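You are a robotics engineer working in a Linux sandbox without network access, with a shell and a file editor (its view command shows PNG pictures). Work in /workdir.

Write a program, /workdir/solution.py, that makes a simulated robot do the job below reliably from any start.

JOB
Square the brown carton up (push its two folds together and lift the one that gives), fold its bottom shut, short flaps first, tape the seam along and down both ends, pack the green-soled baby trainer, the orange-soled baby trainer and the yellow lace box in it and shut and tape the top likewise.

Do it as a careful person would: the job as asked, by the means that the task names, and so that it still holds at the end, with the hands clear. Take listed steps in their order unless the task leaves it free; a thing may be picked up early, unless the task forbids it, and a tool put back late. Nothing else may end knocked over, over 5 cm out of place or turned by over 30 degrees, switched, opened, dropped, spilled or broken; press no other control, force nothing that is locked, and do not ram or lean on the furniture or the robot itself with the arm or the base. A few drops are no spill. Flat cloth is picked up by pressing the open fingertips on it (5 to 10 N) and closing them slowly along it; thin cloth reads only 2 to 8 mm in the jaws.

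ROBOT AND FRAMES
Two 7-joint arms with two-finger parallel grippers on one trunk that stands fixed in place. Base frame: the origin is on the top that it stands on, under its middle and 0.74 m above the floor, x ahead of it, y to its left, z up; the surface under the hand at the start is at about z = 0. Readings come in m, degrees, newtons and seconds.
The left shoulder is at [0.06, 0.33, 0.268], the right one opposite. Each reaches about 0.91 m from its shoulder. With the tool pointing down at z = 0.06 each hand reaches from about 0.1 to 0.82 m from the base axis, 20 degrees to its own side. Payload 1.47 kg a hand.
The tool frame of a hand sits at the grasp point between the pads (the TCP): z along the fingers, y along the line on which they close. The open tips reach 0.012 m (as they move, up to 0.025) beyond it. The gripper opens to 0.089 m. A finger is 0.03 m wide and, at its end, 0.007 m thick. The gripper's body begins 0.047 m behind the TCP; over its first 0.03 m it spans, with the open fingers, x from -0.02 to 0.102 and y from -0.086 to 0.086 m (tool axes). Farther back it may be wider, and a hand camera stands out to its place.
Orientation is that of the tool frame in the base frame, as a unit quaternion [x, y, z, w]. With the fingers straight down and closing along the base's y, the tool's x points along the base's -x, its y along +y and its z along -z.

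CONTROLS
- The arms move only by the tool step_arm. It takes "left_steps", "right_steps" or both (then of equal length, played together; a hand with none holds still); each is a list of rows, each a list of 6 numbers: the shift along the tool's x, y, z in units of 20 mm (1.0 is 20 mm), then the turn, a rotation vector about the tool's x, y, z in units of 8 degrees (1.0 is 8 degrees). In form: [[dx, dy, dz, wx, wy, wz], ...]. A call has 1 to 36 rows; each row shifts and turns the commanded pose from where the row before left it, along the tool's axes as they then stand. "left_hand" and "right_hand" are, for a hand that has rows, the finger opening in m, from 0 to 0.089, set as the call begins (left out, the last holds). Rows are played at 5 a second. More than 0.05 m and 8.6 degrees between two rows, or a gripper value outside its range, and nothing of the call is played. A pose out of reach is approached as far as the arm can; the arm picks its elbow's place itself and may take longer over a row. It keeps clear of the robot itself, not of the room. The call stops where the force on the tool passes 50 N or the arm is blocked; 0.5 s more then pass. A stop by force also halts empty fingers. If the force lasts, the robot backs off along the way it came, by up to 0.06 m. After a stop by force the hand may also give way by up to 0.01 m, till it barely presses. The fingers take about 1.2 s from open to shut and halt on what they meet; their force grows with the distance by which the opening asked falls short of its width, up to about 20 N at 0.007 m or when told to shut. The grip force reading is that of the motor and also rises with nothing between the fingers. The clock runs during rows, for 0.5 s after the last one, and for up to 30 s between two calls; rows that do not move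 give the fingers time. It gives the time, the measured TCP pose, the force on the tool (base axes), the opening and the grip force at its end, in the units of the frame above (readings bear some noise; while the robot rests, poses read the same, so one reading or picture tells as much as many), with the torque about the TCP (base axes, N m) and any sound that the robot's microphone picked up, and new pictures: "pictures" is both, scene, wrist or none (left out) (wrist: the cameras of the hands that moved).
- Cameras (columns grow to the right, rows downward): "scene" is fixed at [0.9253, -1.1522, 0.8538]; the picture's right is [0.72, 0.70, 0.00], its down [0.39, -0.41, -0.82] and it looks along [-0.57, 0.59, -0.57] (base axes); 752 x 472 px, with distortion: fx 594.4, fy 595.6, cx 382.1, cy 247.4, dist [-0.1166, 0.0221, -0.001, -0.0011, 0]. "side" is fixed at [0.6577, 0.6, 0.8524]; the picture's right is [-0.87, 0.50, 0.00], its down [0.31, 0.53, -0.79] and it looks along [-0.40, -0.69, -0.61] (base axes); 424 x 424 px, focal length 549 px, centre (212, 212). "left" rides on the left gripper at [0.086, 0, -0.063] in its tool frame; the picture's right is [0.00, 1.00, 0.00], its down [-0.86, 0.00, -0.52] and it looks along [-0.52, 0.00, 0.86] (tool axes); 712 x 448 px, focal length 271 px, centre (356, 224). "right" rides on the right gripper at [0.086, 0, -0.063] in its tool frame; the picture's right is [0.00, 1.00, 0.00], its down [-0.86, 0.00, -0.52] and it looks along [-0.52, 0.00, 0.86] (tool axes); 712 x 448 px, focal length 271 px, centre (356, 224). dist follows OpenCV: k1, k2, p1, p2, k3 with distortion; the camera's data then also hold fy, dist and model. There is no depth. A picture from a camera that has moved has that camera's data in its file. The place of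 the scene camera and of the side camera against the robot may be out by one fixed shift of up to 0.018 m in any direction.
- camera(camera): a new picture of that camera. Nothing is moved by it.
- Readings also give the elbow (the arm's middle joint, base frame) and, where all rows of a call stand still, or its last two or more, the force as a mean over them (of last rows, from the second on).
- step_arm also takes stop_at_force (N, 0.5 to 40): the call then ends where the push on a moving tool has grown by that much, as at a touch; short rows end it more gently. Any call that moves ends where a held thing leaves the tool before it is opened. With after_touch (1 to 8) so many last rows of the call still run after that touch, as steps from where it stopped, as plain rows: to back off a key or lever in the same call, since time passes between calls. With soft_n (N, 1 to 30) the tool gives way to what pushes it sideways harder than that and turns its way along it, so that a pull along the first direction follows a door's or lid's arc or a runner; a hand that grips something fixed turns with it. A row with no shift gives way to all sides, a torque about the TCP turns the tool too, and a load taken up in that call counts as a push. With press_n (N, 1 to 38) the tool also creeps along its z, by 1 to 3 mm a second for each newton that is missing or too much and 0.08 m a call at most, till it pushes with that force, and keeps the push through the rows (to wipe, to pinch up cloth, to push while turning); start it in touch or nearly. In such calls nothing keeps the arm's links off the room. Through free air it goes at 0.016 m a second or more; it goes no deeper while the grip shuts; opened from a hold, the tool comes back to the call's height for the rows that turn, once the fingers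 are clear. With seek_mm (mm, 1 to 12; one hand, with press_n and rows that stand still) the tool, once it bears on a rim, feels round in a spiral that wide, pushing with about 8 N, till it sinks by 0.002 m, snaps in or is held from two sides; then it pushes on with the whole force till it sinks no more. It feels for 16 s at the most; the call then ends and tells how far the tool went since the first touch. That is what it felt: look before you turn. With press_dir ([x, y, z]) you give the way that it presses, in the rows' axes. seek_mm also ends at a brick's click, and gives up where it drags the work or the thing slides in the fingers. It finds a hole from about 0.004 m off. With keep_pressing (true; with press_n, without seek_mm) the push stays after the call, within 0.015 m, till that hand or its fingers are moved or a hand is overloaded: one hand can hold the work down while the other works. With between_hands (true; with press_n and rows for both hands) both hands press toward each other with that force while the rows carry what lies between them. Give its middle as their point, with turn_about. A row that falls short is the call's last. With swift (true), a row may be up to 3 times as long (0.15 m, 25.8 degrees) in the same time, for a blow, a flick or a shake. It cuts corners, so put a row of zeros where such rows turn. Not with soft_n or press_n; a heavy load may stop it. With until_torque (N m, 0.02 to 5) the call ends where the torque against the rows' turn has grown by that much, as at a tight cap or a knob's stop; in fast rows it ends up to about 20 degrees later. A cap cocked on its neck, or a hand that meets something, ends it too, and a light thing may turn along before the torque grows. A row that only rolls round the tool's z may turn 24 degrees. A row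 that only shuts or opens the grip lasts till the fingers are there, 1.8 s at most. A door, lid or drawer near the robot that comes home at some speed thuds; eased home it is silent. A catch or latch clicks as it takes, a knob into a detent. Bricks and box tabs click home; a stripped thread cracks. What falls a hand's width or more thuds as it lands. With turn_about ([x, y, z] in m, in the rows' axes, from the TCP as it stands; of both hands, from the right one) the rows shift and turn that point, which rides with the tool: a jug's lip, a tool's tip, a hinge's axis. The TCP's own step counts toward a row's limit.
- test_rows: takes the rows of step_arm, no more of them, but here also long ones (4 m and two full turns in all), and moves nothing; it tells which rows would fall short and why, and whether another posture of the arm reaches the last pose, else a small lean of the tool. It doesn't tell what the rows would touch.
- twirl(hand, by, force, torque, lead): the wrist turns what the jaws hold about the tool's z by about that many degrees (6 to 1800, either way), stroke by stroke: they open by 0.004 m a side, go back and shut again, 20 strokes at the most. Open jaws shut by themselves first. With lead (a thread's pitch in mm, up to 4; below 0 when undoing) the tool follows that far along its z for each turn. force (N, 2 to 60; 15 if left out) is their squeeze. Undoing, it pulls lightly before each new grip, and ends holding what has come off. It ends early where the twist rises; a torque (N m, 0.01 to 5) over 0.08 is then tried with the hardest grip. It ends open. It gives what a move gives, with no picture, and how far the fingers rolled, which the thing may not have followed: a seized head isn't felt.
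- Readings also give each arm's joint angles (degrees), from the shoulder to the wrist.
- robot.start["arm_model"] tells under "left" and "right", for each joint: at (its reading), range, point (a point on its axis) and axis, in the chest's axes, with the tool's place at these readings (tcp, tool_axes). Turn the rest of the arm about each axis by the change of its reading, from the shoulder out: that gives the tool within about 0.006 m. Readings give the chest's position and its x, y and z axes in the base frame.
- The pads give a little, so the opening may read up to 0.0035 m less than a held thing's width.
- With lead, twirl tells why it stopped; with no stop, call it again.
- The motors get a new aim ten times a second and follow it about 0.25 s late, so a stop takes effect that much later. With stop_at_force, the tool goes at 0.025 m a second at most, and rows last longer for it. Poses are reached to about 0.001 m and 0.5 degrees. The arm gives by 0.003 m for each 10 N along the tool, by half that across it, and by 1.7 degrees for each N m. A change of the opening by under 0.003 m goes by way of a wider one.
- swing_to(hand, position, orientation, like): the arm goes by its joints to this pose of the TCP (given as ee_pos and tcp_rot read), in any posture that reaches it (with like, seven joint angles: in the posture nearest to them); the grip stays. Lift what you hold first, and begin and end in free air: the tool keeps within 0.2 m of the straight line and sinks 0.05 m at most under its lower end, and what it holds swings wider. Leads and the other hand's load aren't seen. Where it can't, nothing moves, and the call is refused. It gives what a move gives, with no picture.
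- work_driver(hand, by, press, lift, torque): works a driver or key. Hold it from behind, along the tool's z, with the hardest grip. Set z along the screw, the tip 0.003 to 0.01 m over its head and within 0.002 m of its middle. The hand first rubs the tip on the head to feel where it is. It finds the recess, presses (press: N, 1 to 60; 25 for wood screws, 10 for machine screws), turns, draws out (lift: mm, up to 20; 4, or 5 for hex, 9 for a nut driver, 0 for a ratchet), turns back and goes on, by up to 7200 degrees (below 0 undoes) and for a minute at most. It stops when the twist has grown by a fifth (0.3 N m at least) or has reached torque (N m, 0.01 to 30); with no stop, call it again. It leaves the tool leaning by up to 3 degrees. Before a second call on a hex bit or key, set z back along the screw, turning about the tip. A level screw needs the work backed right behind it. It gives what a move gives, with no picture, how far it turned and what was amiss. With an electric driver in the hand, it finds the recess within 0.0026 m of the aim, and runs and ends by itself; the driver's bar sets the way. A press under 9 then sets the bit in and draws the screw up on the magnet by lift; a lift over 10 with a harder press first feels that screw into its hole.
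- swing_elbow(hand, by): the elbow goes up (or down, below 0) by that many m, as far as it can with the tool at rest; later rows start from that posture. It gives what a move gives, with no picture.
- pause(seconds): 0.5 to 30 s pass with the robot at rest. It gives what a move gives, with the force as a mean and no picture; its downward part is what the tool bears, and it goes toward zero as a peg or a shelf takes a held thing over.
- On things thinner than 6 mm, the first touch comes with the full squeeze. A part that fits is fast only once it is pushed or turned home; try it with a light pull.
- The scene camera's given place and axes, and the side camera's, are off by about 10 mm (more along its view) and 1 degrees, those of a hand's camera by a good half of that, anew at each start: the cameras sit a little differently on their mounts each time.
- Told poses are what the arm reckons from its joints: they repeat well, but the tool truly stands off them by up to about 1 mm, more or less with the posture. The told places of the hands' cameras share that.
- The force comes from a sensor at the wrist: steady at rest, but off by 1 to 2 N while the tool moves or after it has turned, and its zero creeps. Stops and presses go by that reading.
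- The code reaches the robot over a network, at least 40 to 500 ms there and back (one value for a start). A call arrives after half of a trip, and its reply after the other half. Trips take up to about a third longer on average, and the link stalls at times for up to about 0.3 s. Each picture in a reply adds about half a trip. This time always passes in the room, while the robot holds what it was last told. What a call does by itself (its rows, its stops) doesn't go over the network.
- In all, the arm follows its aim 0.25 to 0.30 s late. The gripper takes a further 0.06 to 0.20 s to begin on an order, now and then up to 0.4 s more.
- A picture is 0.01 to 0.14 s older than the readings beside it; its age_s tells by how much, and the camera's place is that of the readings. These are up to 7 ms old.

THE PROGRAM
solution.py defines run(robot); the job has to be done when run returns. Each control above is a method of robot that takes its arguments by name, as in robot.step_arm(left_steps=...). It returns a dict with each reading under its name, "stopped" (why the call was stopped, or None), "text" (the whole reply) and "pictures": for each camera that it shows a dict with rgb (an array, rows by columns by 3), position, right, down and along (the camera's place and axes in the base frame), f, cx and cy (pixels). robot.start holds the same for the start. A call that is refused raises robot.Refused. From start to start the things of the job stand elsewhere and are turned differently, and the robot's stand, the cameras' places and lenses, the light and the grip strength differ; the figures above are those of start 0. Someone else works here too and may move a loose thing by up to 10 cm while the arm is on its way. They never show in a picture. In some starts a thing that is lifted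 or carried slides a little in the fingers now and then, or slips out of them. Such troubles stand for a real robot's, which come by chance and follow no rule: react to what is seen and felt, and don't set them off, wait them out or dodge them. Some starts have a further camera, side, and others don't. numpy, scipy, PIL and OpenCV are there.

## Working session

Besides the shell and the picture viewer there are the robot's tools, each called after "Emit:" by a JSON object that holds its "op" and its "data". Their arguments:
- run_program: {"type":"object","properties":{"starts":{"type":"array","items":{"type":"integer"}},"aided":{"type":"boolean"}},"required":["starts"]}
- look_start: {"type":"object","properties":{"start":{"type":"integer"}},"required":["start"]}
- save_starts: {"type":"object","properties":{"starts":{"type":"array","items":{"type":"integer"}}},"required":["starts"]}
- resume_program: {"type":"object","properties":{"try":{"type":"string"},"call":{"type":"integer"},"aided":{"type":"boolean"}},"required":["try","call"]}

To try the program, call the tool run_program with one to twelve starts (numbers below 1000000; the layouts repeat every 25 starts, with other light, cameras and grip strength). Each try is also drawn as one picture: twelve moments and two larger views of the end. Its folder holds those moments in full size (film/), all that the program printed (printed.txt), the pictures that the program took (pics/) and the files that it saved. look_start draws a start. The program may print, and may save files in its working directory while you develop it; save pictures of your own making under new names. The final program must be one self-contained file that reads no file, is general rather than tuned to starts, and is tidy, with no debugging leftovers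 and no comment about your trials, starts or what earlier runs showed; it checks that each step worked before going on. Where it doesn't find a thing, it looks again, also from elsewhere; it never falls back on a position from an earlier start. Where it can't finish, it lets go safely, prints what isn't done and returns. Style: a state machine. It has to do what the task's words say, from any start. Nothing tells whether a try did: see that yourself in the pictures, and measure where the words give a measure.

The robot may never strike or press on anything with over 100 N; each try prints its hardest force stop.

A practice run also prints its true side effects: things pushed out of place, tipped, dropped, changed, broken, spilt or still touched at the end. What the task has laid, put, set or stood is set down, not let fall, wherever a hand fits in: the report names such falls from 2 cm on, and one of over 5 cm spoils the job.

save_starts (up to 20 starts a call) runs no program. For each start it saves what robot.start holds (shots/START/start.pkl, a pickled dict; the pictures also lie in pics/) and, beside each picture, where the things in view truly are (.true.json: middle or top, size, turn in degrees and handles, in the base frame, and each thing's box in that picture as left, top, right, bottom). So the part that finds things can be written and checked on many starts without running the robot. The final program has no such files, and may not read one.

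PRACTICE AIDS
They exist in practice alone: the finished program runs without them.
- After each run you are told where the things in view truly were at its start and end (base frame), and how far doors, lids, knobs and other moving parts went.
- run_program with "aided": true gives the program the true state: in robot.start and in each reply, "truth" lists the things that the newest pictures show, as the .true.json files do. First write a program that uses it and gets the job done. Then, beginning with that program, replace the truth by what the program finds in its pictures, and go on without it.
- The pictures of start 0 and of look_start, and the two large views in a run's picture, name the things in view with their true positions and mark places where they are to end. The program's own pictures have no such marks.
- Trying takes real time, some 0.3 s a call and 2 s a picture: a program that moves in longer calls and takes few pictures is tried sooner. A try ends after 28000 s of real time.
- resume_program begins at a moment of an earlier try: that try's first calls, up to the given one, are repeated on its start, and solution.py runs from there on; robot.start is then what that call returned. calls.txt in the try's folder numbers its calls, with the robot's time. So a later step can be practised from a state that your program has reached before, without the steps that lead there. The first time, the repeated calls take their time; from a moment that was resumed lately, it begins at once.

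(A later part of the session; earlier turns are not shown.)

```bash
cd /workdir && cat src/d2_eyes.py; cat tmp/shoesee.py
```

```text
# ---------------------------------------------------------------- looking

HAND_CAMERA = shift(0.086, 0, -0.063) @ turn(Y, -31.16) @ turn(Z, 90)
POLE_BALLS = np.array(chain(0, 0.018, (0, 0, 0.03), (0, 0, 0.7)))[:, 1:]
TABLE, MAP_CELL = ((-0.1, 0.55), (-0.8, 0.45)), 0.01
ALL_YAWS = np.arange(0, 360, 6)
OVER_OPEN_TOP = shift(0, 0.01, 0.23) @ down(-90) @ turn(Y, 10)

# Viewpoints: where the camera is, what it looks at, and the heading of the picture's top.
SURVEY = {LEFT: [((0.40, 0.25, 0.46), (0.22, 0.22, 0), 0), ((0.26, 0.04, 0.46), (0.24, 0.1, 0), -80),
                 ((0.17, 0.08, 0.48), (0.3, 0.05, 0), -160), ((0.36, 0.05, 0.50), (0.15, -0.05, 0), 0)],
          RIGHT: [((0.40, -0.25, 0.46), (0.22, -0.22, 0), 0), ((0.26, -0.04, 0.46), (0.24, -0.1, 0), 80),
                  ((0.17, -0.12, 0.48), (0.33, -0.15, 0), 160), ((0.3, -0.62, 0.46), (0.18, -0.58, 0), -40)]}
WIDER_SURVEY = {LEFT: [((0.42, 0.36, 0.42), (0.3, 0.34, 0), 0), ((0.14, 0.09, 0.42), (0.04, 0.18, 0), -50)],
                RIGHT: [((0.42, -0.45, 0.42), (0.32, -0.45, 0), 0), ((0.03, -0.66, 0.46), (0.02, -0.55, 0), -90),
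                        ((0.42, -0.7, 0.44), (0.34, -0.68, 0), -30), ((0.14, -0.09, 0.42), (0.04, -0.18, 0), 50),
                        ((0.2, -0.12, 0.44), (-0.06, -0.2, 0), 25)]}


def viewing(eye, target, heading):
    """The pose of the tool for a viewpoint."""
    along = np.subtract(target, eye) / norm(np.subtract(target, eye))
    right = np.cross(along, (cos(heading), sin(heading), 0))
    T = shift(eye)
    T[:3, :3] = np.column_stack([right / norm(right), np.cross(along, right / norm(right)), along])
    return T @ inv(HAND_CAMERA)


def around(T, distance, angle):
    """The area and the yaws of the poses near T."""
    return T[:2, 3:] + [-distance, distance], yaw_of(T) + np.arange(-angle, angle + 1, 6)


class Eyes:
    """Finds things with the hands' cameras, and keeps their places and the rig's obstacles up to date."""

    def __init__(self, rig):
        self.rig = rig
        self.mounts, self.greys = dict.fromkeys(HANDS, BASE), dict.fromkeys(HANDS, PLAIN_GREY)
        self.places, self.tumbles = {}, {}
        self.stance, self.flaps = FLAT, None
        self.bare_map = False

    def view(self, hand):
        rig = self.rig
        picture = rig.robot.camera(camera=hand)['pictures'][hand]
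        arms = [rig.arms[arm].balls(rig.joints(arm), finger_balls(rig.width(arm))) for arm in HANDS]
        balls = np.vstack([POLE_BALLS, *(np.c_[centres[0], radii] for centres, radii in arms)])
        return View(hand, picture, balls, self.mounts[hand], self.greys[hand])

    def tour(self, viewpoints):
        rig, views = self.rig, []
        for hand in HANDS:
            rig.rest(OTHER[hand])
            for viewpoint in viewpoints[hand]:
                rig.ready({hand: [viewing(*viewpoint)]})
                views.append(self.view(hand))
        return views

    def survey(self, names):
        """Looks the table over and learns from the pictures how the cameras see; returns the things not found."""
        rig = self.rig
        if not self.places:
            rig.obstacles[LEAFLET] = [Block(BASE, unseen, (-1, 1), (0, 0.28)) for unseen in ((0.15, 1), (-1, -0.15))]
        views = [self.view(hand) for hand in HANDS]
        for viewpoints in (SURVEY, WIDER_SURVEY):
            views += self.tour(viewpoints)
            pairs = match_features(views)
            self.mounts = calibrate(pairs)
            self.greys = {hand: table_grey([view for view in views if view.hand == hand]) for hand in HANDS}
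            for view in views:
                view.adjust(self.mounts[view.hand], self.greys[view.hand])
            names = [name for name in names if not self.find_anywhere(name, views)]
            leaflet = find_leaflet(pairs, self.mounts)
            if leaflet is not None:
                self.note(LEAFLET, leaflet)
            if LEAFLET in self.places and not names:
                break
        if LEAFLET not in self.places:
            rig.obstacles[LEAFLET] = rig.obstacles[LEAFLET][-1:]
        self.map_table(views)
        return names

    def map_table(self, views):
        """Marks where table has been seen with nothing on it but things of the job."""
        cells = np.stack(np.meshgrid(*(np.arange(*span, MAP_CELL) for span in TABLE), 0, indexing='ij'), -1)[:, :, 0]
        self.bare_map |= np.nan_to_num(share_of(views, 'grey', cells)) > 0.25
        for name in (*GOODS, GUN, CARTON):
            for block in self.rig.obstacles.get(name, ()):
                self.bare_map |= block.distance(cells) < (0.035 if name == GUN else 0.012)

    def bare(self, points):
        cells = (points[:, :2] - np.array(TABLE)[:, 0]) / MAP_CELL
        return map_coordinates(self.bare_map, cells.T, order=0).all()

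    def attitude(self, name):
        return tumbled(name, self.tumbles[name]) if name in self.tumbles else BASE

    def note(self, name, place):
        self.places[name] = place
        if name == CARTON:
            self.rig.obstacles[name] = carton_blocks(place, self.stance)
        else:
            self.rig.obstacles[name] = blocks_of(name, place @ self.attitude(name))

    def expect(self, stance, flaps=None, place=None):
        """Takes on what the hands have done to the carton; flaps are the angles of the short and the long ones."""
        self.stance, self.flaps = stance, flaps
        self.note(CARTON, self.places[CARTON] if place is None else place)

    def looks_of(self, name):
        if name == CARTON:
            return carton_looks(self.stance, self.flaps)
        return LOOKS[name, self.tumbles[name]] if name in self.tumbles else LOOKS[name]

    def find(self, name, views, area, yaws):
        """Notes where the views show a thing; returns how well it fits there, or 0 if they do not show it."""
        squared = name == CARTON and self.stance != FLAT
        for view in views:
            view.screens = [] if squared or self.stance == FLAT else self.rig.obstacles[CARTON]
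        fit, place, _ = locate(views, self.looks_of(name), area, yaws, [self.places[name]] if squared else [])
        if fit < (0.68 if name == CARTON and not squared else 0.45):
            return 0
        if name == CARTON and name not in self.places:
            place = facing_sheet(views, place)
        elif name == CARTON and gap(place, self.places[name])[1] > 90:
            place = place @ on_table(0, 0 if squared else -WIDTH, 180)
        self.note(name, place)
        return fit

    def find_anywhere(self, name, views):
        """As find, for a thing that may be anywhere on the table and may have fallen over."""
        self.tumbles.pop(name, None)
        seen_before = {name, CARTON} <= set(self.places)
        fit = self.find(name, views, TABLE, ALL_YAWS)
        if fit < 0.75 and name in TUMBLES:
            fallen_fit, place, tumble = locate_fallen(views, name, TABLE, ALL_YAWS)
            if fallen_fit > max(fit, 0.45):
                fit, self.tumbles[name] = fallen_fit, tumble
                self.note(name, place)
        if fit < 0.65 and name == GUN and seen_before:
            return self.find_propped(views, max(fit + 0.1, 0.5)) or fit
        return fit

    def find_propped(self, views, least_fit):
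        """As find, for a gun that has fallen against or onto something."""
        walls = carton_blocks(self.places[CARTON], self.stance, flap_room=0)
        for view in views:
            view.screens = walls
        fit, place, tumble = locate_propped(views, TABLE, ALL_YAWS)
        if fit < least_fit:
            return 0
        self.tumbles[GUN], self.rig.obstacles[CARTON] = tumble, walls
        self.note(GUN, place)
        return fit

    def spot(self, name, hand):
        """Measures, from where the hand is, a thing that ought to be about where it was."""
        if not self.find(name, [self.view(hand)], *around(self.places[name], 0.03, 18)):
            raise Trouble(f'the {name} is not where it was')
        return self.places[name]

    def lies_still(self, name, hand):
        """Whether a thing right under the hand lies where it was measured."""
        view, place, looks = self.view(hand), self.places[name], self.looks_of(name)
        core = footprint(name, place, -0.01)
        covered = view.read(view.edge_distance(next(iter(looks.parts()))), core)[view.sees(core)] < 0
        fit, fitted, _ = fit_outline([view], looks, place)
        drift = gap(fitted, place)[0]
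        return covered.sum() >= (0.55 if drift < 0.01 else 0.8) * len(covered) and (drift < 0.023 or fit < 0.6)

    def in_hand(self, name, hand, hold):
        """How a thing is held now that it may have slid or turned between the pads; None if it is not seen."""
        pads, tool = turn(X, 90), self.rig.pose(hand)
        parts = placed(LOOKS[name].parts(), inv(hold @ pads))
        fit, place, _ = fit_outline([self.view(hand)], Looks([], lambda: parts), tool @ pads)
        return hold @ pads @ inv(place) @ tool if fit > 0.4 else None

    def inspect_carton(self):
        """Measures the carton from above both its ends; returns the views and how well it fits them."""
        self.rig.ready(both(lambda hand: [edge_on(hand, (0.255, 0.115 * SIDE[hand] - 0.035, 0.35), 12)]))
        self.rig.grip(both(lambda hand: OPEN))
        views = [self.view(hand) for hand in HANDS]
        return views, self.find(CARTON, views, *around(self.places[CARTON], 0.13, 72 if self.stance == FLAT else 36))

    def carton(self):
        if not self.inspect_carton()[1]:
            raise Trouble('the carton is not where it was')
        return self.places[CARTON]

    def confirm(self, stance, flaps=None, place=None):
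        """Checks that the carton is as the hands should have left it. If it is not, it is taken to be as before."""
        before = self.stance, self.flaps
        self.expect(stance, flaps, place)
        views, fit = self.inspect_carton()
        place = self.places[CARTON]
        if stance == before[0]:
            tips = [apply(raised(place, HEIGHT[stance]), FLAP_TIPS[k]) for k in range(4) if flaps[k % 2]]
            unchanged = any(np.nanmin(share_of(views, 'card', points), initial=1) > 0.9 for points in tips)
        else:
            unchanged = locate(views, carton_looks(*before), *around(place, 0.13, 36), [place])[0] > fit
        if unchanged:
            self.expect(*before)
            raise Trouble('a flap still stands up' if stance == before[0] else f'the carton is still {before[0]}')

    def seam_taped(self):
        """Whether tape shows all along the seam and down both ends: it is redder than the card beside it, or gleams."""
        views, fit = self.inspect_carton()
        top = raised(self.places[CARTON], HEIGHT[self.stance])

        def colour(view, run, aside):
            """At a run from the middle, measured along the tape's way, and this far to both sides."""
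            patch = np.array([-0.004, 0, 0.004])
            x, run, _ = corners((np.r_[patch - aside, patch + aside], patch + run, [0])).T
            points = apply(top, np.c_[x, np.clip(run, -END, END), np.minimum(END - np.abs(run), 0)])
            return np.median([view.read(channel, points) + 1 for channel in cv2.split(view.rgb)], axis=1)

        def shows_tape(view, run):
            red, green, blue = colour(view, run, 0.011) / colour(view, run, 0.04)
            return SIDE[view.hand] * run > -END and (red > 1.045 * green or blue > 1.12)

        runs = np.outer((1, -1), (0.01, 0.03, 0.05, 0.07, 0.09, END + 0.022, END + 0.037)).ravel()
        return fit and all(any(shows_tape(view, run) for view in views) for run in runs)

    def in_carton(self, name, fallen=False):
        floor = self.places[CARTON]
        self.rig.ready_alone(LEFT, [floor @ OVER_OPEN_TOP])
        views = [self.view(LEFT)]
        keys = [(name, tumble) for tumble in TUMBLES[name]] if fallen else [name]
        return any(search(views, LOOKS[key].marks, *around(floor, 0.07, 180)) for key in keys)
from vis import *
P=int(os.environ.get('P',0)); RUNS=os.environ.get('RUNS','0[67]*')
def cases():
    done=set()
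    for f in sorted(glob.glob(f'runs/{RUNS}/see_*_green.pkl')+glob.glob(f'runs/{RUNS}/see_*_orang.pkl')):
        m=pickle.load(open(f,'rb')); t=m['truth'].get(TRUE_NAME[m['name']])
        if len(m['views'])<8 or not t or t['tilt']<8 or t['centre'][2]>.1: continue
        key=(f[:17],m['name'],round(t['centre'][0]/.03),round(t['centre'][1]/.03))
        if key not in done: done.add(key); yield f
def judge(f):
    vs,m=seen(f); name=m['name']; t=m['truth'][TRUE_NAME[name]]
    class R: obstacles={}
    e=Eyes(R); e.stance,e.flaps=m['stance'],m['flaps']
    for n,p in m['places'].items(): e.note(n,p)
    t0=time.time(); q=e.find_anywhere(name,vs); G=e.places.get(name,BASE)@e.attitude(name)
    print(f[5:8],f[14:27],name[:2],f"t{t['tilt']} {fmt(t['centre'],1000)} q{q:.2f}",e.tumbles.get(name,[None])[0],'e',fmt(apply(G,(0,0,.029))[:2]-t['centre'][:2],1000),f"{wrap(yaw_of(G)-t['yaw']-90,180):.0f} {time.time()-t0:.0f}s")
    return e,vs,m
if 'P' in os.environ:
    for f in list(cases())[P::2]:
        try: judge(f)
        except Exception as x: print(f,repr(x)[:60])
```

```bash
cd /workdir && sed -n 1,480p src/e_job.py
```

```text
# ---------------------------------------------------------------- poses of the hands

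TURNING_SPOT, SQUARING_SPOT, STANDING_SPOT = on_table(0.285, -0.075), on_table(0.232, 0.0), on_table(0.272, -0.035)
GUN_SPOT, RELAY_SPOT = on_table(0.19, -0.57, 15), on_table(0.29, -0.38, -90)
BENCH_DEPTH = 0.365
BENCH = Block(BASE, (0.1, BENCH_DEPTH), (-0.28, 0.125), (0, 1))
SQUARING_STRIP = Block(BASE, (0.2, 0.26), (-0.32, 0.18), (0, 1))
GRASP_HEIGHT = {GREEN: 0.044, ORANGE: 0.044, LACES: 0.028}
GUN_HOLD = shift(GUN_GRIP) @ down(0) @ turn(Y, 60)
TAPE_TAIL = 0.056


def both(way_of):
    return {hand: way_of(hand) for hand in HANDS}


def edge_on(hand, point, tilt, roll=0.0):
    """The hand, leaning out to its own side, with the narrow side of its fingertips at the point."""
    side = SIDE[hand]
    return shift(point) @ turn(Y, roll) @ turn(X, -side * tilt) @ down(90 * side) @ shift(0.015, 0, -0.023)


def on_long_flap(hand, hinges, angle, radius=0.055, away=0.0, y=-0.005):
    """The shut fingers on the outside of a long flap: the left hand's is the far one."""
    off, side = CARD + away, SIDE[hand]
    x = WIDTH / 2 - radius * sin(angle) + off * cos(angle) + 0.007
    return hinges @ edge_on(hand, (side * x, side * y, 0.014 + radius * cos(angle) + off * sin(angle)), 27, side * 10)


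def sheet_way(sheet):
    """The places through which the flat carton goes to the squaring spot. It is turned round clear of the mast."""
    strokes = int(np.ceil(abs(yaw_of(sheet)) / 65))
    yaws = np.linspace(yaw_of(sheet), 0, strokes + 1) if strokes > 1 else ()
    stops = [TURNING_SPOT @ turn(Z, yaw) @ shift(0, WIDTH / 2, 0) for yaw in yaws]
    return [sheet, *(T for T in stops if gap(T, sheet)[0] > 0.025), SQUARING_SPOT]


def shuffle(first, last):
    """The way of fingertips that slide a thing. They only turn it while it moves, so a short way gets circles added."""
    length, angle = gap(first, last)
    circles = max(0, int(np.ceil((angle - length / 0.004) / 16)))
    shares = np.linspace(0, 1, 12 * max(circles, 1) + 1)
    return [shift(0.015 * (1 - cos(phase)), 0.015 * sin(phase), 0) @ blend(first, last, share)
            for share, phase in zip(shares, 360 * circles * shares)]


def gun_lift(back, aside):
    """Poses of the gun, in the frame in which it lay, as it is raised on its nose, which is drawn back and aside."""
    nose = shift(GUN_NOSE)
    angles = np.arange(0, 91, 5)
    way = [shift(-back * share, aside * share ** 2, z) @ nose @ turn(Y, angle) @ inv(nose) for angle, share, z
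           in zip(angles, np.minimum(angles / 45, 1), np.interp(angles, [0, 5, 45, 70, 90], [0, 0.002, 0, 0, 0.008]))]
    return way + [raised(way[-1], 0.08)]


def grasps_of(name, along=None, pitches=(0, 15, -15, 30, -30, 45), headings=(0, 180), leans=(0,)):
    """Poses of the tool in a thing's frame that hold it across its width, the plainest first; by default firm ones."""
    along = along or [0 if name == LACES else -0.012]
    return [shift(x, 0, GRASP_HEIGHT[name] + 0.02 * abs(sin(lean))) @ turn(X, lean) @ down(heading) @ turn(Y, pitch)
            for lean in leans for pitch in pitches for x in along for heading in headings]


def grasps_at(point, lean=0):
    """As grasps_of, for any point. The hand leans farther toward the thing's back than toward its front."""
    return [shift(point) @ turn(X, lean) @ shift(0, 0, 0.012 * abs(sin(pitch))) @ turn(Y, pitch) @ down(heading)
            for pitch in (0, -20, 20, -40) for heading in (0, 180)]


def approach(T):
    """The way down to T. Into the bay between the arms' bases it leads from the front."""
    above, (x, y) = raised(T, 0.1), T[:2, 3]
    entry = [shift(0.22 - x, np.clip(y, -0.14, 0.14) - y, 0.02) @ above] if x < 0.15 and abs(y) < 0.3 else []
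    return [*entry, above, T]


def openness(T):
    """How far a place is from the nearer arm's axis."""
    return min(norm((T - foot.frame)[:2, 3]) for foot in ARM_FEET)


def balls_of(name, pose):
    if name == GUN:
        return np.c_[apply(pose, GUN_BALLS[:, :3]), GUN_BALLS[:, 3]]
    along, across, up = EXTENT[name]
    radius = max(across[1], up[1] / 2)
    centres = [(x, 0, up[1] / 2) for x in np.linspace(along[0] + radius, along[1] - radius, 4)]
    return np.c_[apply(pose, centres), np.full(4, radius)]


class Berth:
    """Where one of the goods goes in the carton, how it has to be held for that, and the yaw at which it waits.

    Between the flaps the hand only fits near the middle, with its camera along the seam. So it leans
    to set a thing down toward one side, and then shoves it on to the wall. shove tells from which x
    to which the fingertips then go, how far the hand leans there, and how wide the fingers spread.
    """

    def __init__(self, name, yaw, x, y, lean, along, pitches, shove=None):
        self.name, self.yaw, self.x, self.y, self.lean, self.shove = name, yaw, x, y, lean, shove
        self.holds = grasps_of(name, [along], pitches, [0], [0])
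        if name == LACES:
            self.holds += [turn(Z, 180) @ hold for hold in self.holds]

    def tool(self, carton, hold):
        level = turn(Z, -90 * np.sign(hold[0, 0])) @ hold
        height = 2 * CARD + level[2, 3] * cos(self.lean) + EXTENT[self.name][1][1] * sin(abs(self.lean))
        return carton @ shift(self.x, self.y + level[1, 3], height) @ turn(Y, -self.lean) @ shift(-level[:3, 3]) @ level

    def shoving(self, carton):
        first, last, lean, _ = self.shove
        stops = (first, 0.21, 0), (first, 0.09, 0), (first, 0.013, 0), (last, 0.013, lean), (last, 0.21, lean)
        return [carton @ shift(x, 0.047, z) @ turn(Y, -tilt) @ down(-90) @ turn(Y, -5) @ shift(0, 0, -tip_length(0))
                for x, z, tilt in stops]


BERTHS = {LACES: Berth(LACES, 0, 0.019, 0.06, 20, 0.018, (-8, 0, -18), shove=(-0.009, 0.027, 14, 0)),
          ORANGE: Berth(ORANGE, 0, -0.019, 0.03, -20, -0.006, (-5, 3, -18), shove=(0.013, 0.006, 0, 0.04)),
          GREEN: Berth(GREEN, 180, 0.003, -0.028, 4, -0.02, (20, 14, 26))}


class Seam:
    """The poses of both hands for taping. The gun is drawn from the carton's left end to its right.

    slip is how far the roller is, in the gun's frame, from where a true hold would have it.
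    """

    ASIDE = shift(0.131, -0.036, 0.205) @ down(-97) @ turn(Y, 20)

    def __init__(self, carton, top, slip):
        self.carton, self.top, self.slip = carton, top, slip
        out, over = END + ROLLER_RADIUS, ROLLER_RADIUS
        self.crossing = [self.roller(-0.12, 0.085, 20), self.roller(0.125, 0.085, 10)]
        self.coming = [self.roller(out + 0.02, 0.075, 12), self.roller(out + 0.03, -0.04, 6)]
        self.first_end = [self.roller(out, z, 5) for z in np.linspace(-TAPE_TAIL, -0.012, 4)]
        self.first_edge = self.roller(out + 0.008, over + 0.01, 8)
        self.along = [self.roller(y, over, np.interp(y, [-0.11, 0.06], [25, 3])) for y in np.linspace(0.104, -0.104, 9)]
        self.last_edge = [self.roller(-0.104, over + 0.018, lean) for lean in range(32, 73, 8)]
        self.last_edge.append(self.roller(-out - 0.01, over + 0.01, 72))
        self.last_end = [self.roller(-out, z, 72) for z in np.linspace(-0.013, -TAPE_TAIL, 4)]
        self.cut = self.roller(-out - 0.11, 0.01 - TAPE_TAIL, 65)
        self.holding, self.steadying = self.holder(-0.056, -42, 28), self.holder(-0.025, -35, 15)
        self.over_flaps = [raised(self.ASIDE, max(top - 0.11, 0)), raised(self.holder(-0.068, -50, 35), 0.083)]

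    def roller(self, y, z, lean):
        """The gun leans along the seam, and at the left end also a little away from the left arm."""
        upright = turn(Y, np.interp(y, [-0.05, 0.06], [0, 3])) @ turn(X, lean) @ turn(Y, 90)
        return self.carton @ shift(0, y, self.top + z) @ upright @ shift(-self.slip - GUN_ROLLER) @ GUN_HOLD

    def holder(self, y, heading, pitch):
        point = apply(self.carton, (0, y, self.top))
        return shift(point) @ down(heading) @ turn(Y, pitch) @ shift(0.009, 0, -tip_length(OPEN))

    def rehearsal(self):
        """The ways of both hands through all of the taping."""
        first_stroke = [self.coming[1], self.first_end[0], self.first_end[-1], self.first_edge, self.along[1]]
        stages = [(raised(self.ASIDE, 0.09), self.crossing[:1]),
                  (self.ASIDE, self.crossing),
                  (self.over_flaps[0], self.crossing[1:]),
                  (self.over_flaps[1], self.crossing[1:] + self.coming),
                  (self.holding, first_stroke),
                  (raised(self.holding, 0.04), self.along[1:2]),
                  (self.ASIDE, [self.along[1], self.along[-1], self.last_edge[-1]]),
                  (self.steadying, [self.last_edge[-1], self.last_end[-1], self.cut])]
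        return {LEFT: [left for left, rights in stages for _ in rights],
                RIGHT: [T for _, rights in stages for T in rights]}


# ---------------------------------------------------------------- the job

TRIES, VISITS = 7, 20
RECOVERY = {'back_off': 'free_hands', 'free_hands': 'weigh_up', 'weigh_up': 'give_up', 'survey': 'back_off',
            'put_upright': 'back_off', 'give_up': 'done'}
RESUME = {'place_sheet': 'clear_bench', 'square_up': 'clear_bench', 'fold_last_flap': 'pin_short_flaps',
          'tuck_in': 'pack', 'tape_last_end': 'put_gun_down',
          **dict.fromkeys(('hold_flaps', 'tape_first_end', 'tape_seam', 'check_seam'), 'take_gun')}


class Job:
    """Each state is a method that returns the name of the next state.

    A state that meets trouble leads to back_off, unless RECOVERY says otherwise. Once the hands
    are free and the table has been surveyed anew, the work goes on where RESUME says.
    """

    def __init__(self, robot):
        self.rig = Rig(robot)
        self.eyes = Eyes(self.rig)
        self.state, self.resume_at = 'survey', 'clear_bench'
        self.home = {}
        self.laid_out, self.packed, self.taped = [], [], []
        self.held, self.slip, self.aside = None, np.zeros(3), 0.0
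        self.visits, self.failures = collections.Counter(), collections.Counter()

    def run(self):
        while self.state != 'done':
            state = self.state
            self.visits[state] += 1
            try:
                self.state = self.step() if self.visits[state] <= VISITS else 'give_up'
            except (Trouble, ValueError, self.rig.robot.Refused) as trouble:
                print(f'{state}: {trouble}')
                self.failures[state] += 1
                if state not in RECOVERY:
                    self.resume_at = RESUME.get(state, state)
                self.state = RECOVERY.get(state, 'back_off')
            if state not in RECOVERY and (self.state not in RECOVERY or self.failures[state] % 3 == 0):
                self.rig.dead_ends.clear()

    def step(self):
        return getattr(self, self.state)()

    # at the start, and after trouble

    def back_off(self):
        rig = self.rig
        ways = {hand: [shift(0, -0.1 * T[1, 2], 0.13) @ T]
                for hand, T in rig.aim.items() if T[2, 3] < 0.3 or len(rig.load[hand])}
        if ways:
            rig.move(ways, step=0.005, stop_at_force=25)
        return 'free_hands'

    def free_hands(self):
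        if self.held and self.still_held():
            name, hand, hold = self.held
            if hold is GUN_HOLD:
                self.lay_gun_down()
            else:
                spots = [self.eyes.places[name], *self.spots_near(name, self.eyes.places[name])]
                self.lay_down(spots[self.rig.choose([approach(spot @ hold) for spot in spots], (), [hand])[2] or 0])
        return 'weigh_up'

    def weigh_up(self):
        return 'give_up' if self.held or max(self.failures.values()) > TRIES else 'survey'

    def survey(self):
        """Looks for everything. What was being packed may have dropped into the carton."""
        eyes = self.eyes
        packing = self.resume_at == 'pack' and self.unpacked()[0]
        if packing and eyes.in_carton(packing):
            return 'tuck_in'
        missing = eyes.survey([CARTON, GUN, *self.unpacked()])
        if missing == [packing] and eyes.in_carton(packing, fallen=True):
            return 'tuck_in'
        if missing:
            raise Trouble(f'the {missing[0]} is nowhere to be seen')
        return 'put_upright' if eyes.tumbles else self.resume_at

    def put_upright(self):
        """Picks a fallen thing up, and sets it down rolled so far that it settles on its next side."""
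        rig, (name, tumble) = self.rig, min(self.eyes.tumbles.items())
        rolled = turn(X, tumble.righting) @ shift(0, 0, -tumble.height)
        balls = balls_of(name, rolled @ tumbled(name, tumble))
        rolled = raised(rolled, np.max(balls[:, 3] - balls[:, 2]))
        place = self.eyes.places[name]
        spots = self.spots_near(GUN, GUN_SPOT) * (name == GUN) + self.spots_near(name, place)

        def way_to(spot, hold):
            T = spot @ rolled @ hold
            away = shift(-T[:3, 2] * (0.075, 0.075, 0.04)) @ T
            return [raised(place @ hold, 0.1), raised(T, 0.1), T, away, raised(away, 0.12)]

        move = self.easiest_carry(name, grasps_at(tumble.grip, wrap(tumble.roll, 90)), spots, way_to)
        if not move:
            self.shove_clear(name)
            return 'survey'
        hand, hold, spot = move
        lifted, *way = way_to(spot, hold)
        self.pick(name, hand, hold, [lifted, *way])
        rig.ready_alone(hand, way)
        rig.move({hand: way[:2]}, step=0.005, stop_at_force=4)
        self.let_go(rig.width(hand) + 0.016)
        self.eyes.note(name, spot)
        rig.follow({hand: way[2:]}, step=0.006)
        return 'survey'

    def give_up(self):
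        rig = self.rig
        if self.held:
            hand = self.held[1]
            rig.move({hand: [raised(rig.aim[hand], -rig.aim[hand][2, 3])]}, step=0.005, stop_at_force=3)
            self.let_go(OPEN)
            self.back_off()
        steps = {'square the carton up': self.eyes.stance != FLAT,
                 'shut and tape its bottom': INVERTED in self.taped,
                 **{'pack the ' + name: name in self.packed for name in GOODS},
                 'shut and tape its top': UPRIGHT in self.taped}
        print('Not done:', ', '.join(step for step, done in steps.items() if not done) or 'tidy up')
        return 'done'

    # making room, and moving things about

    def bench(self):
        """The room that the work with the carton and the gun needs."""
        room = [BENCH, Block(GUN_SPOT, *np.add(EXTENT[GUN], (-0.025, 0.025)))]
        if self.eyes.stance == FLAT:
            sheets = fill_in({CARTON: sheet_way(self.eyes.places[CARTON])}, 0.03, 10)[CARTON]
            room += [SQUARING_STRIP, *(Block(T, *SHEET) for T in sheets)]
        return room

    def clear_bench(self):
        """Lays the goods in a row beside the bench, the outermost first and the lace box last."""
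        places = self.eyes.places
        waiting = [name for name in GOODS
                   if name not in self.laid_out or nearest(self.bench(), footprint(name, places[name])) < 0]
        if not waiting:
            return 'lay_gun_ready'
        self.set_aside(max(waiting, key=lambda name: (name != LACES, places[name][1, 3])))
        return 'clear_bench'

    def others(self, name):
        return ARM_FEET + [block for other, group in self.rig.obstacles.items() if other not in (name, 'table')
                           for block in group]

    def opening(self, name):
        return 0.079 if name in self.eyes.tumbles else 0.066

    def easiest_carry(self, name, holds, spots, way_to=lambda spot, hold: approach(spot @ hold)):
        """Which hand takes a thing by which hold to which of the spots, the earlier the better; None if none does."""
        limit, best = TOO_AWKWARD, None
        for taking_cost, hand, hold in self.takings(name, holds):
            if taking_cost + FAIR < limit:
                cost, _, index = self.rig.choose([way_to(spot, hold) for spot in spots], [name], [hand], FAIR)
                if taking_cost + cost < limit:
                    limit, best = taking_cost + cost, (hand, hold, spots[index])
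        return best

    def easiest_hold(self, name, place, holds, hands=HANDS):
        """Which hand takes a thing most easily by which of the holds: (cost, hand, hold)."""
        def fits(hold):
            fingers = apply(place @ hold, finger_balls(self.opening(name))[:, :3])
            knuckles, thing = fingers[3::4], balls_of(name, inv(hold) @ self.eyes.attitude(name))
            return (nearest(self.others(name), fingers) > 0.002 and nearest(self.others(name), knuckles) > 0.011
                    and ball_gap(HAND_BALLS[None, :, :3], HAND_BALLS[:, 3], thing[None, :, :3], thing[:, 3]) > 0.005)

        holds = list(filter(fits, holds))
        cost, hand, index = self.rig.choose([approach(place @ hold) for hold in holds], [name], hands)
        return cost, hand, holds[index] if hand else None

    def takings(self, name, holds):
        """The ways to take a thing where it lies, as (cost, hand, hold), the easiest first."""
        found = [self.easiest_hold(name, self.eyes.places[name], [hold], [hand]) for hand in HANDS for hold in holds]
        return sorted((taking for taking in found if taking[1]), key=lambda taking: taking[0])

    def packing_cost(self, name, place):
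        """How awkward it will be to take a thing from a place once the carton stands."""
        self.rig.obstacles[UPRIGHT] = carton_blocks(STANDING_SPOT, UPRIGHT)
        cost = self.easiest_hold(name, place, BERTHS[name].holds, [LEFT])[0]
        del self.rig.obstacles[UPRIGHT]
        return cost

    def grasp(self, name, hand, hold, onward=()):
        """Closes the hand on a thing. If that is upright, the hand looks on its way down whether it has moved."""
        rig, eyes = self.rig, self.eyes
        place, upright = eyes.places[name], name not in eyes.tumbles
        way = approach(place @ hold)
        rig.grip({hand: self.opening(name)})
        rig.ready_alone(hand, [*way, *onward], [name])
        rig.follow({hand: way[:-1]})
        if upright and not near(eyes.spot(name, hand), place, 0.015, 12):
            raise Trouble(f'the {name} is not where it was')
        for height in (0.042, 0):
            rig.follow({hand: [raised(eyes.places[name] @ hold, height)]}, step=0.005, stop_at_force=7)
            if upright and name in GOODS and not eyes.lies_still(name, hand):
                raise Trouble(f'the {name} is not where it was')
        self.take_hold(name, hand, hold)

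    def pick(self, name, hand, hold, onward=()):
        self.grasp(name, hand, hold, onward)
        self.rig.follow({hand: approach(self.rig.aim[hand])[::-1]}, step=0.015)
        self.check_hold()

    def take_hold(self, name, hand, hold):
        rig, eyes = self.rig, self.eyes
        self.home.setdefault(name, eyes.places[name])
        rig.grip({hand: 0})
        self.held, rig.load[hand] = (name, hand, hold), balls_of(name, inv(hold) @ eyes.attitude(name))
        self.check_hold()
        del rig.obstacles[name]

    def let_go(self, opening):
        hand = self.held[1]
        self.held, self.rig.load[hand] = None, NO_BALLS
        self.rig.grip({hand: opening})

    def still_held(self):
        if self.rig.width(self.held[1]) < 0.015:
            self.let_go(OPEN)
        return bool(self.held)

    def spots_near(self, name, place, yaws=range(0, 360, 30), shunning=()):
        """Free spots for a thing, the nearest to the place first."""
        offsets = sorted(itertools.product(np.arange(-0.2, 0.21, 0.05), repeat=2), key=norm)
        spots = (on_table(*place[:2, 3] + offset, yaw_of(place) + yaw) for offset in offsets for yaw in yaws)
        return list(itertools.islice((spot for spot in spots if self.is_free(name, spot, 0.03, shunning)), 120))

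    def check_hold(self):
        name = self.held[0]
        if not self.still_held():
            raise Trouble(f'the {name} is not in the hand')

    def is_free(self, name, spot, room, shunning=()):
        patch = footprint(name, spot)
        return (self.eyes.bare(footprint(name, spot, 0.016)) and nearest(self.others(name), patch) > room
                and all(nearest([block], patch) > 0.012 for block in shunning))

    def free_spots(self, name):
        """Places beside the bench with room all round, the best first, each with the cost of straying from the row."""
        bench, offered = self.bench(), []
        grid = itertools.product(np.arange(0.2, 0.5, 0.01), np.arange(0.1, 0.375, 0.01), range(-180, 180, 15))
        period = 180 if name == LACES else 360
        for cost, x, y, yaw in sorted((((x - 0.315) / 0.05) ** 2 - y / 0.03 + (wrap(yaw, period) / 20) ** 2, x, y, yaw)
                                      for x, y, yaw in grid):
            spot = on_table(x, y, BERTHS[name].yaw + yaw)
            if self.is_free(name, spot, 0.026, bench) and not any(near(spot, T, 0.025, 10) for _, T in offered):
                offered.append((cost, spot))
                yield cost - offered[0][0], spot

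    def easiest_move(self, name, takings):
        """Which hand best carries a thing by which hold to which spot in the row; None if every way is awkward."""
        limit, best = 5 * FAIR, None
        for spot_cost, spot in self.free_spots(name):
            if takings[0][0] + spot_cost + EASY > limit:
                break
            spot_cost += self.packing_cost(name, spot)
            for cost, hand, hold in takings:
                if cost + spot_cost < limit:
                    cost += spot_cost + self.easiest_hold(name, spot, [hold], [hand])[0]
                    if cost < limit:
                        limit, best = cost, (hand, hold, spot)
        return best

    def set_aside(self, name):
        """Carries one of the goods into the row, from where it is easy to pack; if that is full, just off the bench."""
        place, bench = self.eyes.places[name], self.bench()
        takings = [taking for taking in self.takings(name, grasps_of(name)) if taking[0] < 2 * FAIR]
        move = takings and self.easiest_move(name, takings)
        if move:
            self.carry(name, move)
        elif not takings or openness(place) < 0.25:
            return self.draw_out(name)
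        elif nearest(bench, footprint(name, place)) < 0:
            self.carry(name, self.easiest_carry(name, grasps_of(name), self.spots_near(name, place, shunning=bench)))
        self.laid_out.append(name)

    def carry(self, name, move):
        if not move:
            return self.shove_clear(name)
        hand, hold, spot = move
        self.pick(name, hand, hold)
        self.lay_down(spot)

    def shove_clear(self, name):
        """Slides a thing that no hand can close on to a freer spot."""
        x, y, z = apply(self.eyes.attitude(name), GUN_ROLL if name == GUN else np.mean(EXTENT[name], 1))
        holds = [shift(x, y, 2 * z) @ down(heading) @ turn(Y, pitch) @ shift(0, 0, -tip_length(0))
                 for pitch in (0, 30, -30) for heading in range(0, 360, 90)]
        spots = self.spots_near(name, self.eyes.places[name], [0])[:6]
        if not spots:
            raise Trouble(f'there is no room for the {name}')
        self.slide(name, max(spots, key=lambda spot: nearest(self.others(name), footprint(name, spot))), holds, 0)

    def draw_out(self, name):
        """Drags a thing away from the nearest arm's base by one end. On the table a poor hold will do."""
        rig, place = self.rig, self.eyes.places[name]
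        spots = [shift(length * cos(heading), length * sin(heading), 0) @ place
                 for length in (0.08, 0.15, 0.22) for heading in range(-90, 91, 15)]
        spots = [spot for spot in spots if openness(spot) > openness(place) + 0.04 and self.is_free(name, spot, 0.012)]
        holds = grasps_of(name, (0.035, -0.035), range(-45, 61, 15), leans=(0, 12, -12, 20, -20))
        limit, best = TOO_AWKWARD, None
        for cost, hand, hold in self.takings(name, holds):
            leaning = (hold[2, 1] / 0.2) ** 2
            if cost + leaning + EASY < limit:
                ways = [approach(place @ hold) + approach(spot @ hold)[::-1] for spot in spots]
                cost, found, index = rig.choose(ways, [name], [hand], FAIR)
                if found and cost + leaning < limit:
                    limit, best = cost + leaning, (hand, hold, spots[index])
        if not best:
            return self.shove_clear(name)
```

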